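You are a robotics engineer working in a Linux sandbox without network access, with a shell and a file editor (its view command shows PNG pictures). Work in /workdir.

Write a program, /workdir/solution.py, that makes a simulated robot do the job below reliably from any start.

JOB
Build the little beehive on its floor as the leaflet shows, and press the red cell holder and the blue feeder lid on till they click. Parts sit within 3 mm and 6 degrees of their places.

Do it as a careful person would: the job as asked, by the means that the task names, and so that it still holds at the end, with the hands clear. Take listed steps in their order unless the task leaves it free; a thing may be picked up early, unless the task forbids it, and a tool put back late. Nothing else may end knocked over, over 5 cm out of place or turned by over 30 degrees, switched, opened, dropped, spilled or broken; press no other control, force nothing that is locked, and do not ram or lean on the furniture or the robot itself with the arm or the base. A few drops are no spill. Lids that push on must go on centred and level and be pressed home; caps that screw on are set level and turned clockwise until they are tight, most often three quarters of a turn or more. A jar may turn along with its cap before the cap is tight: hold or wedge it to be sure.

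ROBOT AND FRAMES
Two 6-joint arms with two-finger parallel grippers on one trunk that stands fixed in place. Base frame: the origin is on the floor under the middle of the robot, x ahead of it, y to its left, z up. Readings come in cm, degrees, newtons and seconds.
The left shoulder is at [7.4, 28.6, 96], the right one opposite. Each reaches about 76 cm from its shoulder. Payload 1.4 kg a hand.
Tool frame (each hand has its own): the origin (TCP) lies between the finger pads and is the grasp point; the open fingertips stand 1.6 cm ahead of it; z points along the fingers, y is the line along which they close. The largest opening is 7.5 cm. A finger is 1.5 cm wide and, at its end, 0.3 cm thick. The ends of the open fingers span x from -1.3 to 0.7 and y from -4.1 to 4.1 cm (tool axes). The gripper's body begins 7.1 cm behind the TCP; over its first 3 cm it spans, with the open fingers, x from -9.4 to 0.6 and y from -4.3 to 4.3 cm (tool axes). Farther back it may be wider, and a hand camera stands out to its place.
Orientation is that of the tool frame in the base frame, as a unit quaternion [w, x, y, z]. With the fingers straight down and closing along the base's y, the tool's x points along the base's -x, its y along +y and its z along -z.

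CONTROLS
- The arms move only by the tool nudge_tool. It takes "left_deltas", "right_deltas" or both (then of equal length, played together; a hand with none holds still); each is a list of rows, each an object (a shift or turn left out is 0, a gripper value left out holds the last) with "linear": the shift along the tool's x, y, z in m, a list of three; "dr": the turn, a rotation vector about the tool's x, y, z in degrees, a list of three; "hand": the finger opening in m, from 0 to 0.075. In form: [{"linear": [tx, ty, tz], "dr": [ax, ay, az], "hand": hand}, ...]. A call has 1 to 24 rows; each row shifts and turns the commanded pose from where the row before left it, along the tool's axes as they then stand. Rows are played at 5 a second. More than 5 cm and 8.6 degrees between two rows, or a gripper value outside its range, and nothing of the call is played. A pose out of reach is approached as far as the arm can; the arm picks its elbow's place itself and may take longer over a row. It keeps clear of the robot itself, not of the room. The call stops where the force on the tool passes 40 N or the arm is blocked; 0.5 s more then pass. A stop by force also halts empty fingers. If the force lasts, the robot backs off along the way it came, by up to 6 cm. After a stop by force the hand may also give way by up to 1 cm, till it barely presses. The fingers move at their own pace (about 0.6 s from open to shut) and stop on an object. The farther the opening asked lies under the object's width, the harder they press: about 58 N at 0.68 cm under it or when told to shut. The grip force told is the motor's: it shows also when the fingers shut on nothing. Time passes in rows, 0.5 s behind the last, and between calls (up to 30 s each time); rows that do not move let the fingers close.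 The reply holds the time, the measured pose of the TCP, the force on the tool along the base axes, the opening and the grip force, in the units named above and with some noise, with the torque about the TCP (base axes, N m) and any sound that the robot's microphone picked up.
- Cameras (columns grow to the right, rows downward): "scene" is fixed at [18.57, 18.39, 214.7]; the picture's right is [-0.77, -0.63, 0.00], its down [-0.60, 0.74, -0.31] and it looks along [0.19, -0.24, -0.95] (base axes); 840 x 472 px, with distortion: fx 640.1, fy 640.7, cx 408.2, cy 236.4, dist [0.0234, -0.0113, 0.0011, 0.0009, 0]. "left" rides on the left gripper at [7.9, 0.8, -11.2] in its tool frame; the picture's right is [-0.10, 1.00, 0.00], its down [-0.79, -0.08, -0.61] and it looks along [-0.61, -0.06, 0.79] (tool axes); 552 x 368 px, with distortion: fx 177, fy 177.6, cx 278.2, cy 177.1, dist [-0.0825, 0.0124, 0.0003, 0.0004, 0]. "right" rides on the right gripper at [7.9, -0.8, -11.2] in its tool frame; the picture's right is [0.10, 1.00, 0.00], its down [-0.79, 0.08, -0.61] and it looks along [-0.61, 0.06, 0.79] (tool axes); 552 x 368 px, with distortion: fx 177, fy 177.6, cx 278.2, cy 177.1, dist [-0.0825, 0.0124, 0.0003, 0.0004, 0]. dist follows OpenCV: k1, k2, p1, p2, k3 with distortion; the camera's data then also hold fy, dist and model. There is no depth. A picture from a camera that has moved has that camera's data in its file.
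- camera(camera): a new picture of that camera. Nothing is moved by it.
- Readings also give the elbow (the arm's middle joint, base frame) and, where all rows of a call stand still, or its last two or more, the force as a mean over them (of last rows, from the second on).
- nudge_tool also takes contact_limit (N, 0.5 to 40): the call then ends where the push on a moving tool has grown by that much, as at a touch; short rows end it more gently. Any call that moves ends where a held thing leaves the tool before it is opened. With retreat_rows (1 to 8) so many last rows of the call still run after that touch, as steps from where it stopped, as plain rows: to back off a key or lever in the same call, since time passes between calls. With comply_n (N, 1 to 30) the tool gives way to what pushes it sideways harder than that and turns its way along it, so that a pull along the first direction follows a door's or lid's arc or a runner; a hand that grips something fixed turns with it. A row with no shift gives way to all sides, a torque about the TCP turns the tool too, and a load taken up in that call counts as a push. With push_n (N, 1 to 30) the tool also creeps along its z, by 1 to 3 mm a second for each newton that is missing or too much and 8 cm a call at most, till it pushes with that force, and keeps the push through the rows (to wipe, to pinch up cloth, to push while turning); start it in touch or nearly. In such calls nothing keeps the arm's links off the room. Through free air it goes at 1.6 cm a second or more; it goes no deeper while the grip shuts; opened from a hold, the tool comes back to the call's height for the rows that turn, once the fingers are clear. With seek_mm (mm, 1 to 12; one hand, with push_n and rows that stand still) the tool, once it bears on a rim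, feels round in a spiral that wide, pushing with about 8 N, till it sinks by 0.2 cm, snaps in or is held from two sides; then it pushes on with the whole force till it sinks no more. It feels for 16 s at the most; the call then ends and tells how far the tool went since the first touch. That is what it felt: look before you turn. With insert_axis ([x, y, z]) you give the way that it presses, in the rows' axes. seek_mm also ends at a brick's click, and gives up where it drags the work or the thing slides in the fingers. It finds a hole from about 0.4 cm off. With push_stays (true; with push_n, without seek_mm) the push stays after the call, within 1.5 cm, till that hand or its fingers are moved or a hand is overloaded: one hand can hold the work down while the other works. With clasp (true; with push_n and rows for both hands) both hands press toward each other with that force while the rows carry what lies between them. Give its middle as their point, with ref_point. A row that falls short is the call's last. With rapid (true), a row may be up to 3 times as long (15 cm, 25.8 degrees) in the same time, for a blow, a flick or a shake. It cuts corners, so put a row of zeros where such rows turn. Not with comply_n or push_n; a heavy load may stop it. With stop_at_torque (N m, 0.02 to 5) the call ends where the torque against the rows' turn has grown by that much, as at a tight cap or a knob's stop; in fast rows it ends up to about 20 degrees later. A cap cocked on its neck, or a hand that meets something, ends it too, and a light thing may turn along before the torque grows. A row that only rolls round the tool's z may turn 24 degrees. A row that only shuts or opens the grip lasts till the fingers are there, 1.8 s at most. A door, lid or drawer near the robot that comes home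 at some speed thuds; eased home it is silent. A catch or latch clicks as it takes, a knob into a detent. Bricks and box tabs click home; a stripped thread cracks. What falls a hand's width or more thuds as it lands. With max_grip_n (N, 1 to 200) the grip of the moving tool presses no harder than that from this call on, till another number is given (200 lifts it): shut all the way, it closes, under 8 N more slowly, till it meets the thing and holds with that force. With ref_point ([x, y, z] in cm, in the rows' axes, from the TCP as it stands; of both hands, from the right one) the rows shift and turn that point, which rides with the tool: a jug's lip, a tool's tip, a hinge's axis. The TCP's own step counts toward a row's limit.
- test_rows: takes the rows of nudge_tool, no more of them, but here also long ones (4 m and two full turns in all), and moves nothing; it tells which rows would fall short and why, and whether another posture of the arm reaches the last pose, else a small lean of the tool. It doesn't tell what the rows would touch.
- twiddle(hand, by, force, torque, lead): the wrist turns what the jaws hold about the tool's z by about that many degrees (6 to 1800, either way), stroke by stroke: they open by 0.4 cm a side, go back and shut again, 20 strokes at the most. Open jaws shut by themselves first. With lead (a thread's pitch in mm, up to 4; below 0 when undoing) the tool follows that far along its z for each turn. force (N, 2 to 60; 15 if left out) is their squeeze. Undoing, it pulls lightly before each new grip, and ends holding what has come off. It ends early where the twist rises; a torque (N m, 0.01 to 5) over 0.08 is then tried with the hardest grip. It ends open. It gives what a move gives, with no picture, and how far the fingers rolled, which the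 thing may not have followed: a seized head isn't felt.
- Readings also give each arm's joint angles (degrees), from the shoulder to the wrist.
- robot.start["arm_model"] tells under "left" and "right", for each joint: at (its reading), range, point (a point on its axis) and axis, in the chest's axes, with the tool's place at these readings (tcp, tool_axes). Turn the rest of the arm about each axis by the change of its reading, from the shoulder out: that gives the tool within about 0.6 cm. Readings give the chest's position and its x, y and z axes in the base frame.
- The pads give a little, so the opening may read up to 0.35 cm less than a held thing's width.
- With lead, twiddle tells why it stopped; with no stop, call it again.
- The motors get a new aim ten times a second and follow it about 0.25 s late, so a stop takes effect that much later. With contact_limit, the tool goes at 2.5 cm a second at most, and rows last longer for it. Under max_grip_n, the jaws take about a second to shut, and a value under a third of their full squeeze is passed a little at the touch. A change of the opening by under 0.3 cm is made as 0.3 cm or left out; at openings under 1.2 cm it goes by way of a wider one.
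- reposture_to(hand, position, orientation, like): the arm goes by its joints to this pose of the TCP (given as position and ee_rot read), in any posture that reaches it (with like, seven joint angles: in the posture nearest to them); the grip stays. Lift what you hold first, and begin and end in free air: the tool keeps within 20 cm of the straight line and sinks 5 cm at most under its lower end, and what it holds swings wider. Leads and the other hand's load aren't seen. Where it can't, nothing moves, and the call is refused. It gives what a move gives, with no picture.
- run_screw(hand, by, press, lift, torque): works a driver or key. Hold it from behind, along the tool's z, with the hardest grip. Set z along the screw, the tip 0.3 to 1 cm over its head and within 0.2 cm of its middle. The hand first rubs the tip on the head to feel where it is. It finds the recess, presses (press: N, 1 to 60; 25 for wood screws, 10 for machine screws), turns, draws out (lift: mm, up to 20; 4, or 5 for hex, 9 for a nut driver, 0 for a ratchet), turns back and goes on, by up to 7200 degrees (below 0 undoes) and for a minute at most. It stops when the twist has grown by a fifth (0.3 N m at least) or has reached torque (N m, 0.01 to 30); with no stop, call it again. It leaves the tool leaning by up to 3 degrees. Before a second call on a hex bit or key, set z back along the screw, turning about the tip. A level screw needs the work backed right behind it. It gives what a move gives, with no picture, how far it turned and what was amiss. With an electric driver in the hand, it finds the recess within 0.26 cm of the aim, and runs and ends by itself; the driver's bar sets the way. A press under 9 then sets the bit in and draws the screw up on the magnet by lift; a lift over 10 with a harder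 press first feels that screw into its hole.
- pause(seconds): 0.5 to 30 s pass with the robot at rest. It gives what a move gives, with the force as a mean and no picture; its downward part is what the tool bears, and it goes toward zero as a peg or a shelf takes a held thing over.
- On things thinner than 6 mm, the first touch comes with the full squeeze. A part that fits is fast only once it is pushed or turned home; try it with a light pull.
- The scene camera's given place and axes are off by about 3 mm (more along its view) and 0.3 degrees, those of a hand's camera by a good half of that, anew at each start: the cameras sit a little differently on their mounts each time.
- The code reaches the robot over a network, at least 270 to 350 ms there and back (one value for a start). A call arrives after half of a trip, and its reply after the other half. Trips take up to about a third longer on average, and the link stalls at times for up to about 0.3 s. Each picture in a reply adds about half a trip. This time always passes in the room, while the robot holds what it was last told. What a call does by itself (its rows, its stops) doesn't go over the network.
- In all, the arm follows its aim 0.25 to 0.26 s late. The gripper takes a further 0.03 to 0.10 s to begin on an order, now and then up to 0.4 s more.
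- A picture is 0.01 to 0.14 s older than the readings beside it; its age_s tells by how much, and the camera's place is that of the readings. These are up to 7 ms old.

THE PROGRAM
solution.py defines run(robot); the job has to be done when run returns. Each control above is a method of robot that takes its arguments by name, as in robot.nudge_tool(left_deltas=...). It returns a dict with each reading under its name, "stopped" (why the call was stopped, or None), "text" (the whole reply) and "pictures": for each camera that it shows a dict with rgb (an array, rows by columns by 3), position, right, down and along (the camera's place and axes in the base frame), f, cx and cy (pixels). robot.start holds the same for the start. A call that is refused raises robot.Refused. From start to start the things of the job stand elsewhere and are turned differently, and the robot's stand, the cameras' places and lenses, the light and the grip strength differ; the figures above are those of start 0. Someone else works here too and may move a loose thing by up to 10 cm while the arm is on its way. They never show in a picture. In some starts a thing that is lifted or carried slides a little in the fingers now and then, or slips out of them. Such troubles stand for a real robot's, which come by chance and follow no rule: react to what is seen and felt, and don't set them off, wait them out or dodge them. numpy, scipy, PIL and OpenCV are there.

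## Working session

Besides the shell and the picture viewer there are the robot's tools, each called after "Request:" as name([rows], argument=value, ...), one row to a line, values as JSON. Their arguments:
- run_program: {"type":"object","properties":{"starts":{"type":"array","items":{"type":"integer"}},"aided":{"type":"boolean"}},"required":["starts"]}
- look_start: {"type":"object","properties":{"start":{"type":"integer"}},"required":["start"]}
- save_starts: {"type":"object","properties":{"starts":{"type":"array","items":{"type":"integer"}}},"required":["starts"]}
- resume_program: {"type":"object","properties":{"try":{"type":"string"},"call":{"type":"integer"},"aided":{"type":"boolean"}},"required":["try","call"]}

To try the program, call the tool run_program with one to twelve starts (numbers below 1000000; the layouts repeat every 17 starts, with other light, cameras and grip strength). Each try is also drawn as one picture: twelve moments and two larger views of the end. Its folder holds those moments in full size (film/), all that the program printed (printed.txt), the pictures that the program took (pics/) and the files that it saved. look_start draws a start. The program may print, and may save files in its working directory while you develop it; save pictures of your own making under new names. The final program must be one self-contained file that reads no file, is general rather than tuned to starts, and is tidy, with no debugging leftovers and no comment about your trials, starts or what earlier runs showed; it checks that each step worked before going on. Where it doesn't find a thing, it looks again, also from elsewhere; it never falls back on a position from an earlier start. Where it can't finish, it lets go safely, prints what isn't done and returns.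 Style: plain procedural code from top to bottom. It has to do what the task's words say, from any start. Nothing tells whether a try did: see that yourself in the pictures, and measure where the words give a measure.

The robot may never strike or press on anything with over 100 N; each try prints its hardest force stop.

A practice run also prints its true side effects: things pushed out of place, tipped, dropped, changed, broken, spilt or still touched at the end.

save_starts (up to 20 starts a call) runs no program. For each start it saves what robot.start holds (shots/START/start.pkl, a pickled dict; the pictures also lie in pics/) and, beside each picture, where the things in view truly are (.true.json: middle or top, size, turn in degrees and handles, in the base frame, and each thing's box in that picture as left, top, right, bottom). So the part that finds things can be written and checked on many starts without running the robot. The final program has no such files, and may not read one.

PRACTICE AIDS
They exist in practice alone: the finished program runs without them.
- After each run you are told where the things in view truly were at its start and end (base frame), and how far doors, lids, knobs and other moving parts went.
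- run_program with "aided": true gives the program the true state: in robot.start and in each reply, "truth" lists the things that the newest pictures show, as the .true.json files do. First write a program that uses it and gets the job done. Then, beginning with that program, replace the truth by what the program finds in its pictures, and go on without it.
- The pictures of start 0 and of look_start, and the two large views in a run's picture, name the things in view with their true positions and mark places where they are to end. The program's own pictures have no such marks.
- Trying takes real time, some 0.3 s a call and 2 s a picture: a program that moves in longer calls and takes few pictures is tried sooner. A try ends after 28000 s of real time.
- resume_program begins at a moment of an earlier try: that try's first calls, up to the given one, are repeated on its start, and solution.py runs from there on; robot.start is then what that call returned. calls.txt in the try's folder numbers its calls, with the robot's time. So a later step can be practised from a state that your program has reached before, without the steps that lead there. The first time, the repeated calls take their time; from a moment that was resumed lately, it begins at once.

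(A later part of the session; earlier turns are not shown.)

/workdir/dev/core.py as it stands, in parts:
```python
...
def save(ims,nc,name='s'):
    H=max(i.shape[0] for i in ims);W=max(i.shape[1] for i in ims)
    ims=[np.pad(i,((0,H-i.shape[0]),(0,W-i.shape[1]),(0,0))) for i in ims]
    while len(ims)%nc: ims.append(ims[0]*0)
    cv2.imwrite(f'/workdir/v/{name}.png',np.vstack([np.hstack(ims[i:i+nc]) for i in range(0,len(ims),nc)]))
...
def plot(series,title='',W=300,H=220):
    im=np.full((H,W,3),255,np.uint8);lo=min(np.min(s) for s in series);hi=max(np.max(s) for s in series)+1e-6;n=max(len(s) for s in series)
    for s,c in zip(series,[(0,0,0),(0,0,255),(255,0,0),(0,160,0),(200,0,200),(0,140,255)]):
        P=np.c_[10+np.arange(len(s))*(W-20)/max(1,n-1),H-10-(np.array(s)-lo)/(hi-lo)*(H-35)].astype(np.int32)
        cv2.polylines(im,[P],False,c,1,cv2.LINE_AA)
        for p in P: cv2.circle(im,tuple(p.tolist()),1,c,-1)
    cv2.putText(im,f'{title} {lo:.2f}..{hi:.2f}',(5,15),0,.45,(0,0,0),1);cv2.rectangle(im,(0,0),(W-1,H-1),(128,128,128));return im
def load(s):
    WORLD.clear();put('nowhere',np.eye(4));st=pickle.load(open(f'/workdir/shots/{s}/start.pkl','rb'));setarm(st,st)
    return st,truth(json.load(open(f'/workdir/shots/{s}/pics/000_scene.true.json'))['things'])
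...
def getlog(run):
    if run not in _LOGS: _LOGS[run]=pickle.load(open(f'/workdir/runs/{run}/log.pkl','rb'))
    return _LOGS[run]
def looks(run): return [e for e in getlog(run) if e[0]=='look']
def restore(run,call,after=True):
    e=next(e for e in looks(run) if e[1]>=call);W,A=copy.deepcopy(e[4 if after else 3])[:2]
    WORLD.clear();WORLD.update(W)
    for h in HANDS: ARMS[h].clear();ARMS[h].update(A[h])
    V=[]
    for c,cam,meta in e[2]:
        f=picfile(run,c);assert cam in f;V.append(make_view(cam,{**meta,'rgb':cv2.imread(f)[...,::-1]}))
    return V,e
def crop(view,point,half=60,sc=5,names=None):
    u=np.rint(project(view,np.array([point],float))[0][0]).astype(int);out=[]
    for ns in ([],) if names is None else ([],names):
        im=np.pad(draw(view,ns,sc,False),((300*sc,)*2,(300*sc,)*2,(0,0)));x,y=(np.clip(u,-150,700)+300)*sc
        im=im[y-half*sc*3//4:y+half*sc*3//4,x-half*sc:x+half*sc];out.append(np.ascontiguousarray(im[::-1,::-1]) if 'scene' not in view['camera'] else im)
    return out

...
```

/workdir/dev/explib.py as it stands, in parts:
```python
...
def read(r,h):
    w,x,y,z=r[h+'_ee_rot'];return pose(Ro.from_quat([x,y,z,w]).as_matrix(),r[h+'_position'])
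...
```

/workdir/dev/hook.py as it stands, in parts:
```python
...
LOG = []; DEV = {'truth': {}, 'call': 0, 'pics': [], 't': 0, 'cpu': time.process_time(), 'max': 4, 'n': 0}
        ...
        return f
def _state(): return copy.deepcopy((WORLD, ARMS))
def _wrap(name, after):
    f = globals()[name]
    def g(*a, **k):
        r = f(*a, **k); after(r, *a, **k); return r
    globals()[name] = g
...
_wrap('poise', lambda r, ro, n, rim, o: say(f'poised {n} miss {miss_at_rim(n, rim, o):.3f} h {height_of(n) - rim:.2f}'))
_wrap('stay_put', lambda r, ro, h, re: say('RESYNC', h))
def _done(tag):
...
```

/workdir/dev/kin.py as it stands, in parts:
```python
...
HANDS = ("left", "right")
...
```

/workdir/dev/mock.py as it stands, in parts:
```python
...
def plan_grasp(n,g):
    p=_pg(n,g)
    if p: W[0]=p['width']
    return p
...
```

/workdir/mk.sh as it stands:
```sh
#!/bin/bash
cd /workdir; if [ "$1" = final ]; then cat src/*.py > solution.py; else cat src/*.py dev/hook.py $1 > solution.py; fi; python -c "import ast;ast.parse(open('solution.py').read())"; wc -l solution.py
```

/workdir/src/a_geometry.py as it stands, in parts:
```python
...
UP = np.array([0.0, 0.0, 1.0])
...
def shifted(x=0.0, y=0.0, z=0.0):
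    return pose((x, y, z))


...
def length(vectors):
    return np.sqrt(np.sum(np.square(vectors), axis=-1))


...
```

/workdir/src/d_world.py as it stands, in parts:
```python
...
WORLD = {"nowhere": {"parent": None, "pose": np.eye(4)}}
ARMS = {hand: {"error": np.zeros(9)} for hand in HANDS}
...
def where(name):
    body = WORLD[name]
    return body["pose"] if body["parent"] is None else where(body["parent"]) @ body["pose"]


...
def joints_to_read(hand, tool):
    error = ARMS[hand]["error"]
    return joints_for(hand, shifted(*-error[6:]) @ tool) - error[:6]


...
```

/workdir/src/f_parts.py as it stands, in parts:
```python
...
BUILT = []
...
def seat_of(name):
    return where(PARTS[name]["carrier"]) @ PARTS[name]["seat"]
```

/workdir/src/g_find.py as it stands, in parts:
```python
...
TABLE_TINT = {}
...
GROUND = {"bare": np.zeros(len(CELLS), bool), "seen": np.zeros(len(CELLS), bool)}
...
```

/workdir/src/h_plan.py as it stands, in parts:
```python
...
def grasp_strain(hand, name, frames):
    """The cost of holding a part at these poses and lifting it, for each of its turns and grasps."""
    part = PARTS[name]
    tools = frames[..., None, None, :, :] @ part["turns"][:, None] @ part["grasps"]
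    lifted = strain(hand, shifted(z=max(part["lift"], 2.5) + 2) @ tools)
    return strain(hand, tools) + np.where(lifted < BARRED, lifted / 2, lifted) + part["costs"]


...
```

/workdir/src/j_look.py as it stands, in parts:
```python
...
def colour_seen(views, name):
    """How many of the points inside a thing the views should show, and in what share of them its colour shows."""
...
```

```bash
cd /workdir; awk '/^\[(16[6-9]|17[0-9]|18[0-2]|23[0-9]|24[0-9]|35[0-9]|36[0-8]) /' runs/012_start6/trace.txt | grep creep | cut -c1-210; python - <<'EOF'
import pickle
st=pickle.load(open('/workdir/shots/0/start.pkl','rb'))
for h in('left','right'):
    m=st['arm_model'][h]
    print(h,[ (j['range']) for j in m['joints']] if 'joints' in m else m)
EOF
grep -n "" runs/012_start14/trace.txt | tail -32 | cut -c1-420
```

```text
[167 352s]    creep r  ask [ 0.    0.   -1.89] got [ 0.    0.   -1.91] dq [ 0.    0.    4.34 -5.13  0.    0.  ] err [-0.   -0.07  0.14 -0.15 -0.   -0.  ]
[168 354s]    creep r  ask [ 0.07  0.05 -1.88] got [ 0.04  0.04 -1.93] dq [ 0.    1.53  2.35 -3.51  0.    0.  ] err [ 0.   -0.08  0.22 -0.17  0.    0.1 ]
[171 359s]    creep r RU ask [ 0.14  0.1  -0.16] got [ 0.08  0.03 -0.2 ] dq [ 0.    0.27  0.   -0.48  0.    0.09] err [ 0.01  0.09 -0.03  0.22  0.1  -0.08]
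[172 362s]    creep r RU ask [0.06 0.08 0.04] got [0.15 0.08 0.05] dq [ 0.   -0.07  0.   -0.2  -0.11  0.  ] err [-0.01 -0.01 -0.03 -0.14  0.12 -0.1 ]
[173 364s]    creep r RU ask [-0.09 -0.   -0.02] got [-0.37 -0.18 -0.01] dq [ 0.   -0.08  0.17  0.   -0.14  0.11] err [-0.01 -0.39  0.54  0.16 -0.05 -0.02]
[174 367s]    creep r RU ask [ 0.26  0.17 -0.01] got [ 0.38  0.2  -0.  ] dq [ 0.    0.    0.   -0.73  0.    0.  ] err [-0.02  0.04 -0.08 -0.18  0.11 -0.  ]
[175 370s]    creep r RU ask [-0.11 -0.03  0.  ] got [-0.1   0.04  0.01] dq [ 0.    0.    0.    0.26 -0.12  0.  ] err [ 0.1  -0.02  0.01 -0.14  0.02 -0.  ]
[178 374s]    creep r  ask [-0.2  -0.14 -1.03] got [-0.17 -0.17 -1.1 ] dq [0.  1.8 0.  0.  0.  0. ] err [-0.08  0.15 -0.04 -0.   -0.01  0.  ]
[181 378s]    creep r  ask [ 0.08  0.05 -0.71] got [ 0.06  0.07 -0.33] dq [ 0.    0.    1.68 -2.52  0.    0.  ] err [ 0.03  0.02 -0.92  1.26 -0.01 -0.  ]
[230 470s]    creep l  ask [-0.27 -0.04 -1.4 ] got [-0.22  0.08 -1.9 ] dq [ 0.   -1.34  5.61 -4.55  0.75  0.  ] err [ 0.02  0.44  0.4  -0.34 -0.36  0.  ]
[231 472s]    creep l  ask [-0.03 -0.14  0.49] got [ 0.   -0.12  0.38] dq [ 0.   -0.66  0.    0.    0.41  0.  ] err [ 0.05  0.15  0.01 -0.08  0.01 -0.  ]
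[234 477s]    creep l RU ask [ 0.18 -0.15 -0.14] got [ 0.22 -0.19  0.04] dq [ 0.    0.13  0.   -0.65  0.    0.39] err [-0.02 -0.26  0.   -0.09  0.    0.2 ]
[235 479s]    creep l RU ask [-0.03  0.05 -0.18] got [-0.2   0.21 -0.25] dq [ 0.    0.18  0.13  0.   -0.11 -0.3 ] err [ 0.03 -0.23  0.63 -0.01  0.11 -0.  ]
[236 482s]    creep l RU ask [ 0.17 -0.16  0.07] got [ 0.4  -0.39  0.07] dq [ 0.    0.22 -0.61  0.    0.    0.  ] err [-0.01  0.69 -1.26  0.32  0.    0.  ]
[237 485s]    creep l RU ask [-0.22  0.21  0.01] got [-0.26  0.18  0.05] dq [ 0.   -0.46  0.85  0.    0.    0.  ] err [-0.07 -0.07  0.03 -0.01 -0.01  0.  ]
[238 487s]    creep l RU ask [ 0.04  0.05 -0.01] got [ 0.05  0.02 -0.01] dq [ 0.    0.    0.    0.   -0.22  0.  ] err [-0.01  0.   -0.02 -0.03  0.02 -0.  ]
[241 492s]    creep l RU ask [-0.11  0.07 -0.02] got [ 0.04  0.05 -0.15] dq [ 0.   -0.19  0.41  0.    0.   -0.47] err [ 0.13  0.38 -0.38  0.04 -0.01 -0.22]
[242 495s]    creep l RU ask [-0.14  0.03  0.13] got [-0.19  0.12  0.11] dq [ 0.   -0.32  0.33  0.    0.32  0.37] err [ 0.04 -0.01  0.09  0.14  0.    0.04]
[243 497s]    creep l RU ask [ 0.02 -0.05 -0.04] got [-0.12  0.01 -0.22] dq [ 0.   -0.99  1.71 -1.6   0.09  0.  ] err [-0.06 -0.14  0.68 -0.3  -0.   -0.1 ]
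[244 500s]    creep l RU ask [ 0.13 -0.07  0.17] got [ 0.04 -0.01 -0.01] dq [ 0.   -0.09 -0.32  0.   -0.15  0.  ] err [ 0.02  0.2   0.15  0.06  0.13 -0.  ]
[245 503s]    creep l RU ask [ 0.1  -0.06  0.19] got [ 0.15 -0.12  0.18] dq [ 0.   -0.15 -0.22  0.   -0.09  0.  ] err [-0.04  0.24 -0.41  0.17 -0.09 -0.01]
[248 507s]    creep l RU ask [-0.06  0.06 -0.03] got [-0.16  0.09  0.23] dq [ 0.   -0.08  0.22  0.    0.    0.  ] err [-0.07 -0.3  -0.04  0.33 -0.01  0.01]
[249 510s]    creep l RU ask [ 0.11 -0.03 -0.23] got [ 0.05 -0.06  0.06] dq [ 0.    0.48 -0.33  0.   -0.23 -0.17] err [-0.02 -0.36 -0.05  0.2   0.14 -0.13]
[352 714s]    creep l RU ask [ 0.09  0.02 -0.48] got [ 0.08 -0.09 -0.72] dq [ 0.    0.72  0.   -0.56 -0.33 -1.64] err [ 0.04  0.03  0.37 -0.7   0.36  0.03]
[353 717s]    creep l RU ask [0.01 0.14 0.24] got [-0.01  0.35 -0.16] dq [ 0.   -0.26  0.    0.39 -0.27  0.  ] err [ 0.06  0.54 -0.02  0.4  -0.05  0.  ]
[354 720s]    creep l RU ask [ 0.04 -0.22  0.41] got [-0.07  0.2   0.13] dq [ 0.   -0.36 -0.4   0.    0.22  0.  ] err [ 0.03 -0.16  0.99 -0.   -0.21  0.  ]
[355 722s]    creep l RU ask [ 0.11 -0.42  0.29] got [ 0.07 -0.34  0.26] dq [ 0.    0.14 -0.99  0.    0.29  0.  ] err [-0.01 -0.05  0.15  0.06 -0.01 -0.11]
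[356 725s]    creep l RU ask [ 0.03 -0.08  0.  ] got [-0.03  0.06  0.02] dq [ 0.    0.    0.   -0.22  0.    0.  ] err [ 0.01 -0.03 -0.01  0.42  0.02  0.  ]
[359 730s]    creep l RU ask [ 0.08 -0.1   0.03] got [ 0.12 -0.19  0.11] dq [ 0.    0.    0.   -0.32 -0.14  0.  ] err [-0.02  0.02 -0.18 -0.06 -0.05 -0.  ]
[360 732s]    creep l RU ask [-0.04  0.1  -0.11] got [-0.04 -0.04  0.01] dq [0.   0.   0.25 0.   0.   0.  ] err [-0.07 -0.04 -0.18 -0.11 -0.02 -0.1 ]
[361 735s]    creep l RU ask [-0.02  0.13 -0.1 ] got [-0.17  0.21 -0.28] dq [ 0.    0.    0.29  0.   -0.17  0.  ] err [-0.12 -0.01  0.37 -0.08  0.06 -0.28]
[362 738s]    creep l RU ask [ 0.14 -0.09  0.18] got [ 0.17 -0.06  0.18] dq [ 0.    0.   -0.25  0.   -0.37  0.35] err [ 0.05  0.03 -0.04 -0.01 -0.01 -0.35]
[365 742s]    creep l RU ask [-0.05 -0.1  -0.06] got [ 0.   -0.13 -0.02] dq [0.   0.   0.   0.   0.34 0.85] err [ 0.03 -0.01 -0.06 -0.1  -0.07 -0.07]
[366 745s]    creep l RU ask [-0.05  0.03 -0.03] got [ 0.    0.05 -0.01] dq [ 0.    0.    0.    0.    0.16 -0.65] err [ 0.06  0.   -0.03 -0.03 -0.05 -0.14]
[367 748s]    creep l RU ask [-0.05 -0.   -0.03] got [-0.13 -0.07 -0.09] dq [ 0.    0.    0.    0.    0.19 -0.22] err [-0.09  0.04  0.01 -0.02  0.11  0.13]
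[368 750s]    creep l RU ask [0.07 0.06 0.06] got [0.11 0.07 0.06] dq [ 0.    0.    0.    0.   -0.36 -0.29] err [ 0.1  -0.01 -0.04 -0.04  0.15 -0.2 ]
left {'at': [43.58, 15.27, 0.0, 91.16, 73.06, 89.48, 42.92], 'range': [[-148.0, 173.0], [-88.0, 118.0], [0.0, 0.0], [2.0, 175.0], [-88.0, 88.0], [2.0, 178.0], [-118.0, 118.0]], 'point': [[6.0, 30.0, -4.09], [7.45, 28.62, 0.0], [7.45, 28.62, 0.0], [12.48, 23.83, 25.47], [30.73, 6.46, 24.3], [33.65, 3.69, 16.93], [30.79, 6.37, 13.37]], 'axis': [[0.0, 0.0, -1.0], [0.6894, 0.7244, 0.0], [0.0, 0.0, 0.0], [0.6894, 0.7244, 0.0], [0.6894, 0.7244, 0.0], [0.7244, -0.6894, 0.0091], [-0.0003, 0.0129, 0.9999]], 'slides': [False, False, False, False, False, False, False], 'tcp': [26.39, 6.25, 0.27], 'tool_axes': [[-0.9999, 0.0115, -0.0004], [0.0116, 0.9999, -0.0129], [0.0003, -0.0129, -0.9999]]}
right {'at': [-46.75, 2.8, 0.0, 106.17, 70.45, 90.13, -46.15], 'range': [[-148.0, 173.0], [-88.0, 118.0], [0.0, 0.0], [2.0, 175.0], [-88.0, 88.0], [2.0, 178.0], [-118.0, 118.0]], 'point': [[6.0, -30.0, -4.09], [7.37, -31.46, 0.0], [7.37, -31.46, 0.0], [8.26, -32.4, 26.37], [25.47, -50.69, 24.08], [28.22, -53.62, 16.72], [25.54, -50.78, 13.15]], 'axis': [[0.0, 0.0, 1.0], [0.7284, 0.6852, 0.0], [0.0, 0.0, 0.0], [0.7284, 0.6852, 0.0], [0.7284, 0.6852, 0.0], [-0.6852, 0.7283, -0.01], [0.0053, -0.0088, -0.9999]], 'slides': [False, False, False, False, False, False, False], 'tcp': [21.21, -50.85, 0.03], 'tool_axes': [[-0.9999, 0.0105, -0.0053], [0.0106, 0.9999, -0.0088], [0.0053, -0.0088, -0.9999]]}
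177:[172 369s]    creep r RU ask [-0.04 -0.11 -0.13] got [-0.08 -0.26 -0.09] dq [ 0.    0.1   0.21  0.    0.   -0.28] err [ 0.03  0.   -0.01  0.4   0.18 -0.11]
178:[173 372s]    creep r RU ask [ 0.05  0.15 -0.03] got [ 0.06  0.15 -0.03] dq [ 0.    0.    0.   -0.42  0.    0.4 ] err [ 0.02  0.   -0.01  0.01  0.04 -0.01]
179:[173 372s] poised frame 1 miss 0.014 h 0.51
180:[175 372s] look 0.7s all 0.83 l:0.03,0.1 r:0.06,0.0 | frame 1 n158 s0.79 c0.79 e0.78 d0.02,0.1 MISS [ 0.08  0.05  1.47 -0.07 -0.37  0.02] | floor n796 s0.79 c0.45 e0.84 d0.03,0.1 | box n1063 s0.87 c0.86 e0.87 d0.03,0.1
181:[176 376s]    creep r  ask [-0.1  -0.19 -0.97] got [-0.08 -0.17 -1.  ] dq [0.   1.63 0.   0.   0.   0.  ] err [-0.03  0.06 -0.04 -0.03 -0.03  0.  ]
182:[178 376s] look 0.8s all 0.84 l:0.01,0.0 r:0.05,0.1 | frame 1 n127 s0.88 c0.77 e0.87 d0.01,0.2 MISS [-0.04 -0.09  0.49 -1.62  0.37  0.04] | floor n778 s0.81 c0.48 e0.84 d0.03,0.1 | box n1062 s0.87 c0.87 e0.87 d0.03,0.1
183:[178 376s] === pass_rim frame 1 None
184:[179 380s]    creep r  ask [ 0.03  0.05 -0.73] got [ 0.01  0.04 -0.44] dq [ 0.   -0.9   2.86 -3.49  0.    0.  ] err [ 0.02 -0.02 -0.62  0.85 -0.01  0.01]
185:[180 382s]    creep r  ask [ 0.    0.01 -0.71] got [-0.01  0.02 -0.04] dq [ 0.    0.    1.59 -2.09  0.    0.  ] err [ 0.02 -0.12 -1.32  1.77 -0.01  0.  ]
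186:[181 383s] grip right 2.2 2.18 0.2
187:[182 385s]    creep r  ask [0.01 0.02 1.  ] got [0.06 0.04 1.08] dq [ 0.   -0.64 -1.36  1.97  0.    0.  ] err [-0.02  0.26 -0.55  0.5   0.06  0.01]
188:[183 388s]    creep r  ask [0.07 0.13 3.39] got [0.13 0.14 3.46] dq [ 0.   -1.88 -5.04  6.66  0.    0.  ] err [-0.05  0.22 -0.48  0.46  0.03 -0.1 ]
189:[185 388s] look 0.7s all 0.84 l:0.02,0.1 r:0.04,0.2 | floor n729 s0.79 c0.44 e0.85 d0.01,0.0 | frame 1 n216 s0.91 c0.96 e0.90 d0.12,0.2 MISS [ 0.09 -0.03  0.09 -0.38 -0.19 -0.09]
190:[185 388s] === build_in frame 1 None
191:[185 388s] plan crown ('right', '2.2 pitch 38 open 3.7')
192:[185 388s] plan crown ('right', '2.2 pitch 38 open 3.7')
193:[187 396s] travel left [ 15. -32. 110.  78.   0.   0.] err [ 0.23 -1.06 -0.14 -0.5   0.27  0.41]
194:[188 396s] TEST right hand would fall short: row 12, 13, 14 (row 12: the arm would meet the robot's body; short by 0.6 cm and 1.0 degrees; no clear posture reaches the last pose from here; it does with the tool turned by [9.0, 10.0, 7.0] degrees about the base axes)
195:[188 396s] TROUBLE the right arm can't get there
196:[189 398s] bear 0 [0.9, 0.8, 1.2] [ 22.02  34.73 106.42]
197:[190 399s] bear 0 [0.6, 1.0, -0.1] [26.13  0.63 91.34]
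198:[191 401s]    creep r  ask [0.01 0.02 1.  ] got [0.03 0.01 0.93] dq [ 0.    0.   -2.24  2.49  0.    0.  ] err [-0.03 -0.    0.16 -0.17  0.01 -0.  ]
199:[192 404s]    creep r  ask [0.06 0.11 2.56] got [0.11 0.17 2.59] dq [ 0.   -0.58 -5.    5.28  0.    0.  ] err [-0.01  0.26 -0.45  0.28  0.01 -0.11]
200:[193 407s]    creep r  ask [0.13 0.24 3.51] got [0.15 0.17 3.46] dq [ 0.    0.63 -8.96  8.21  0.    0.  ] err [-0.08 -0.27  0.52 -0.38 -0.02 -0.09]
201:[194 410s] TEXT right hand out of reach, approached as far as the arm can: row 10 (row 10: joint 4 at its end (1 is at the shoulder); short by 2.6 cm and 5.0 degrees)
202:[195 411s] RESYNC right
203:[195 411s] TROUBLE the right arm was hindered
204:[196 412s] bear 0 [0.6, -0.5, -0.2] [ 22.    34.73 106.4 ]
205:[197 414s] bear 0 [1.1, 1.7, 0.7] [ 27.62   2.93 101.48]
206:[198 416s] TEXT right hand out of reach, approached as far as the arm can: row 6 (row 6: joint 4 at its end (1 is at the shoulder); short by 0.7 cm and 1.0 degrees)
207:[199 417s] RESYNC right
208:[199 417s] TROUBLE the right arm was hindered
```

```bash
cd /workdir; cat > dev/t.py <<'EOF'
from core import *
runs=sys.argv[1:]
R=[]
for run in runs:
    for e in getlog(run):
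        if e[0]=='creep' and e[6]:
            _,call,h,ch,b,c,free,ru=e
            R.append((run,call,h,ch,b,c,ru))
for ru in (True,False):
  for j in range(6):
    o=f'ru {ru} j{j} '
    for lo,hi in ((-99,-2),(-2,-.6),(-.6,-1e-6),(0,0),(1e-6,.6),(.6,2),(2,99)):
        E=np.array([c['joints'][j]-b['joints'][j]-ch[j] for _,_,h,ch,b,c,r in R if r==ru and lo<=ch[j]<=hi])
        o+=f'| {len(E):3d} {E.mean():+.2f} {E.std():.2f} ' if len(E)>1 else '|                '
    print(o)
ims=[]
for run in runs:
  for h in HANDS:
    for j in (1,2,3):
        S=[(b['sag'][j],b['slack'][j],b['joints'][j]+ch[j]+b['sag'][j]+(1 if r and j in(1,2) and ch[j]>-1.1 else np.sign(ch[j]))*b['slack'][j]-c['joints'][j]) for rr,_,hh,ch,b,c,r in R if rr==run and hh==h and ch[j]]
        if len(S)>25: ims.append(plot(np.array(S).T,f'{run[4:]} {h} {j}',W=400))
save(ims,3)
EOF
export OMP_NUM_THREADS=1 OPENBLAS_NUM_THREADS=1; python dev/t.py 012_start{0,6,13,14}
```

```text
ru True j0 |                |                |                | 111 +0.01 0.06 |                |                |                
ru True j1 |                |   3 -0.18 0.03 |  42 +0.02 0.22 |  28 -0.00 0.02 |  37 +0.08 0.24 |                |                
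ru True j2 |                |   3 -0.40 0.61 |  18 +0.11 0.32 |  64 -0.00 0.09 |  21 -0.01 0.39 |   4 +0.10 0.36 |                
ru True j3 |                |   6 -0.04 0.23 |  23 -0.04 0.26 |  77 +0.04 0.11 |   4 +0.04 0.21 |                |                
ru True j4 |                |                |  40 +0.01 0.14 |  40 +0.01 0.05 |  30 +0.00 0.17 |                |                
ru True j5 |                |   4 -0.10 0.08 |  31 +0.02 0.18 |  43 -0.02 0.06 |  29 +0.00 0.18 |   4 +0.00 0.09 |                
ru False j0 |                |   8 +0.16 0.10 |  16 +0.08 0.14 | 156 +0.01 0.07 |  19 -0.09 0.12 |  10 -0.21 0.17 |                
ru False j1 |  41 +0.21 0.83 |  22 -0.31 0.50 |   5 +0.08 0.56 |  49 -0.01 0.05 |                |  28 +0.08 0.35 |  64 -0.09 0.28 
ru False j2 |  51 +0.08 0.47 |  23 -0.15 0.57 |   2 +0.29 0.25 |  31 -0.00 0.07 |   7 -0.04 0.27 |  48 +0.09 0.38 |  48 -0.06 0.50 
ru False j3 |  95 -0.02 0.42 |  13 +0.02 0.34 |   6 +0.03 0.21 |  19 -0.01 0.10 |   5 -0.04 0.19 |  10 -0.28 0.48 |  62 +0.02 0.52 
ru False j4 |                |  21 +0.19 0.29 |  21 +0.15 0.26 | 122 +0.00 0.16 |  16 -0.03 0.16 |  27 -0.29 0.48 |   2 -0.90 0.44 
ru False j5 |                |  12 +0.03 0.17 |  14 +0.01 0.20 | 146 -0.00 0.06 |  22 -0.04 0.20 |  15 -0.07 0.18 |                
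```

View /workdir/v/s.png

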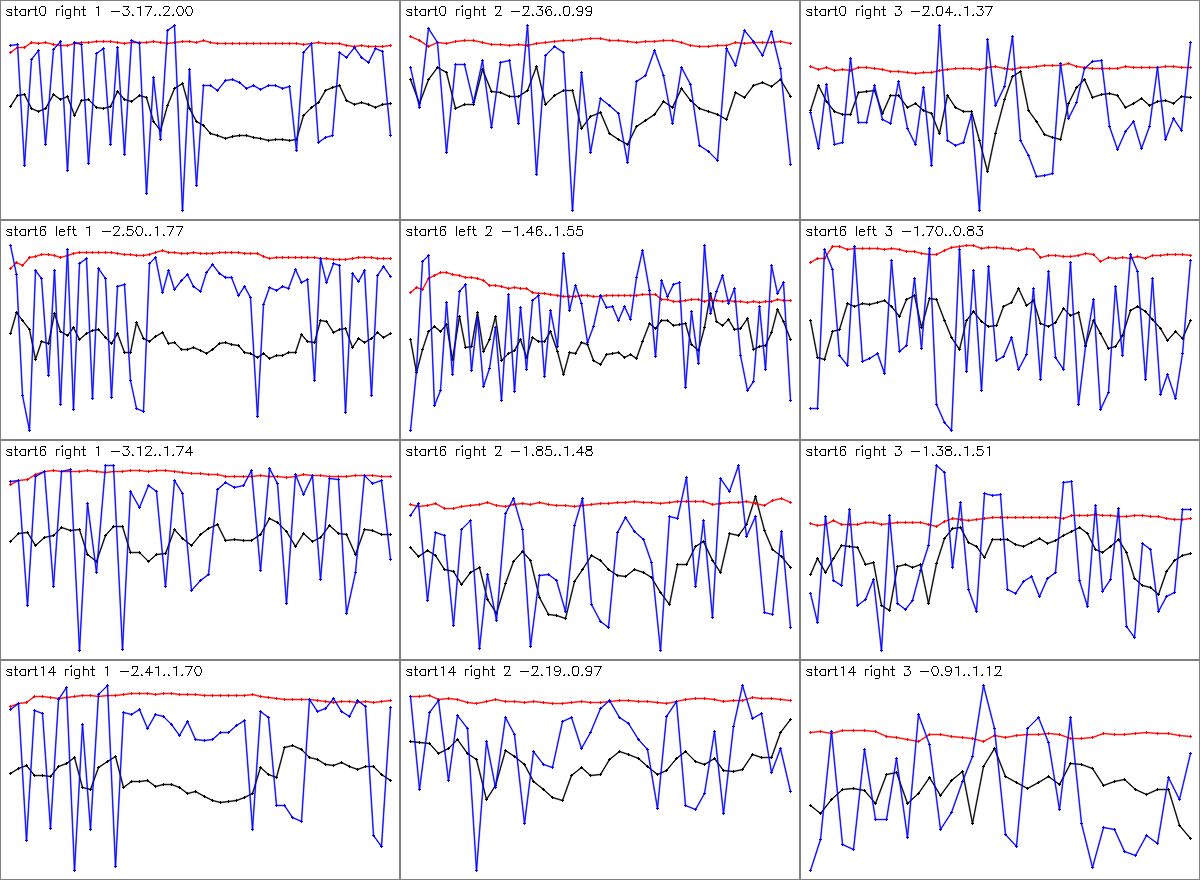

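```bash
cd /workdir; cat > dev/t.py <<'EOF'
from core import *
for run in sys.argv[1:]:
    last=None
    for e in looks(run):
        a,b=e[3][0],e[4][0]
        for n in e[5]:
            if a[n]['parent'] in HANDS and e[8]==1:
                d=b[n]['pose'][:3,3]-a[n]['pose'][:3,3]
                if length(d)>.1: print(run[4:],e[1],n,a[n]['parent'],len(e[2]),d,e[6][n][0],round(e[6][n][1],2))
V,e=restore('012_start14',185)
p=plan_grasp('crown',seat_of('crown'));print(joints_to_read(p['hand'],shifted(z=4.5)@where('crown')@p['grasp']))
V,e=restore('012_start0',235)
for end in (where('crown'),seat_of('crown')):
    for h in HANDS: print(h,np.round(grasp_strain(h,'crown',end)[0]).astype(int))
V,e=restore('012_start6',481);print(e[6],colour_seen(V,'dish'))
ims=[]
for c in (414,422):
    V,e=restore('012_start6',c)
    for v in V: ims+=crop(v,where('cup')[:3,3]+UP,40,5,['cup','dish'])
save(ims,4)
EOF
export OMP_NUM_THREADS=1 OPENBLAS_NUM_THREADS=1; python dev/t.py 012_start{0,6,14}
```

```text
start0 27 grille right 1 [ 0.09 -0.01 -0.05] 132 0.87
start0 49 dish left 1 [ 0.07 -0.04 -0.07] 320 0.88
start0 93 holder right 1 [-0.06  0.06  0.16] 76 0.83
start0 194 frame 1 right 1 [-0.09  0.06  0.12] 116 0.95
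start6 26 grille right 1 [ 0.01 -0.03 -0.11] 128 0.94
start6 72 block left 1 [-0.11 -0.    0.16] 41 1.0
start6 115 box right 1 [0.01 0.07 0.07] 616 0.87
start6 299 holder right 1 [-0.12  0.02  0.36] 62 0.98
start6 305 holder right 2 [ 0.08  0.   -0.11] 119 0.73
start6 393 cup right 1 [-0.14  0.03  0.3 ] 59 0.95
start6 400 cup right 2 [-0.01  0.01  0.13] 107 0.72
start6 435 lid left 1 [ 0.24 -0.   -0.23] 208 0.77
start14 45 block right 1 [-0.18  0.05  0.1 ] 42 0.98
start14 66 floor right 1 [-0.14  0.    0.05] 860 0.83
start14 146 frame 1 right 1 [-0.13  0.01  0.14] 73 1.0
[71.02 65.73 43.83 58.49 38.29 68.73]
left [220 217 215 216 217 218 220 222 227 238 269 298 325 234 109   1   0   0   0   0   0   0   1   4 211 217]
right [210 210 210 211 214 223 242 260 284 314 351 394 442 314 285 261 241 227 216   3   1   0   1   1   1   2]
left [324 303 285 269 255 244 234 227 221 213 108   3   3   5 115 224 231 239 251 265 282 303 329 359 395 437]
right [284 261 242 221 103   0   0   0   0   0   1   5 213 236 234 234 234 235 236 242 256 291 317 344 373 404]Traceback (most recent call last):
  File "/workdir/dev/t.py", line 15, in <module>
    V,e=restore('012_start6',481);print(e[6],colour_seen(V,'dish'))
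                                             ~~~~~~~~~~~^^^^^^^^^^
  File "/workdir/src/j_look.py", line 61, in colour_seen
    matches += list(shares_of(view, values_at(view["soft"], pixels[inside])) @ paint_of(name))
                    ~~~~~~~~~^^^^^^^^^^^^^^^^^^^^^^^^^^^^^^^^^^^^^^^^^^^^^^^
  File "/workdir/src/g_find.py", line 43, in shares_of
    tints = (tint_of(colours) - TABLE_TINT[view["camera"]]).astype(np.float32)
                                ~~~~~~~~~~^^^^^^^^^^^^^^^^
KeyError: 'left camera'
```

View /workdir/v/s.png

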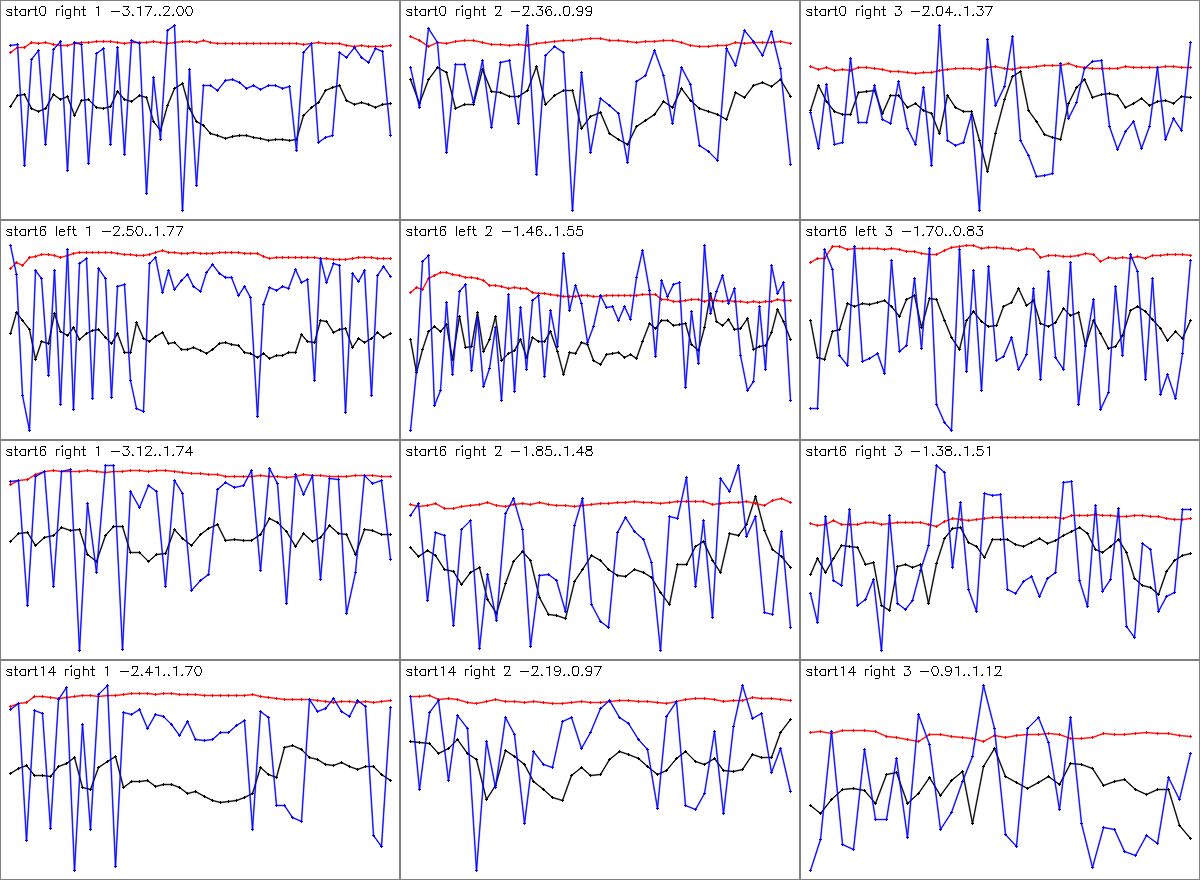

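```bash
cd /workdir; python - <<'EOF'
s=open('dev/hook.py').read()
s=s.replace("def _state(): return copy.deepcopy((WORLD, ARMS))","def _state(): return copy.deepcopy((WORLD, ARMS, TABLE_TINT, BUILT))")
s=s.replace("_wrap('stay_put'","_wrap('survey', lambda r, *a, **k: LOG.append(('ground', DEV['call'], copy.deepcopy(GROUND), _state())))\n_wrap('stay_put'")
open('dev/hook.py','w').write(s)
s=open('dev/core.py').read()
s=s.replace("    WORLD.clear();WORLD.update(W)\n","""    WORLD.clear();WORLD.update(W)
    if len(e[3])>2: TABLE_TINT.update(e[4][2]);BUILT[:]=e[4][3]
    for g in getlog(run):
        if g[0]=='ground' and g[1]<=e[1]+3: GROUND.update(g[2])
""")
open('dev/core.py','w').write(s)
EOF
cat > dev/t.py <<'EOF'
from core import *
V,e=restore('012_start6',481);print(e[6])
ims=[]
for c in (414,422,329):
    V,e=restore('012_start6',c);n='cup' if c>400 else 'holder'
    for v in V: ims+=crop(v,where(n)[:3,3]+UP,36,5,[n,'dish','crown'][:3 if c<400 else 2] if c>400 else [n,'crown'])
save(ims,4)
EOF
export OMP_NUM_THREADS=1 OPENBLAS_NUM_THREADS=1; python dev/t.py
```

```text
{'roof': (np.int64(52), np.float64(0.9807692307692307)), 'crown': (np.int64(471), np.float64(0.9087048832271762)), 'floor': (np.int64(80), np.float64(0.925)), 'stand': (np.int64(102), np.float64(0.7745098039215687)), 'box': (np.int64(92), np.float64(0.8478260869565217)), 'grille': (np.int64(11), np.float64(0.9090909090909091)), 'dish': (np.int64(457), np.float64(0.29321663019693656)), 'lid': (np.int64(339), np.float64(0.8495575221238938)), 'block': (np.int64(12), np.float64(1.0)), 'holder': (np.int64(105), np.float64(0.8761904761904762)), 'cup': (np.int64(120), np.float64(0.15)), 'frame 1': (np.int64(0), np.float64(0.0)), 'frame 2': (np.int64(62), np.float64(0.6451612903225806)), 'frame 3': (np.int64(62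), np.float64(0.5)), 'frame 4': (np.int64(71), np.float64(0.7887323943661971)), 'dummy': (np.int64(61), np.float64(0.9836065573770492))}
```

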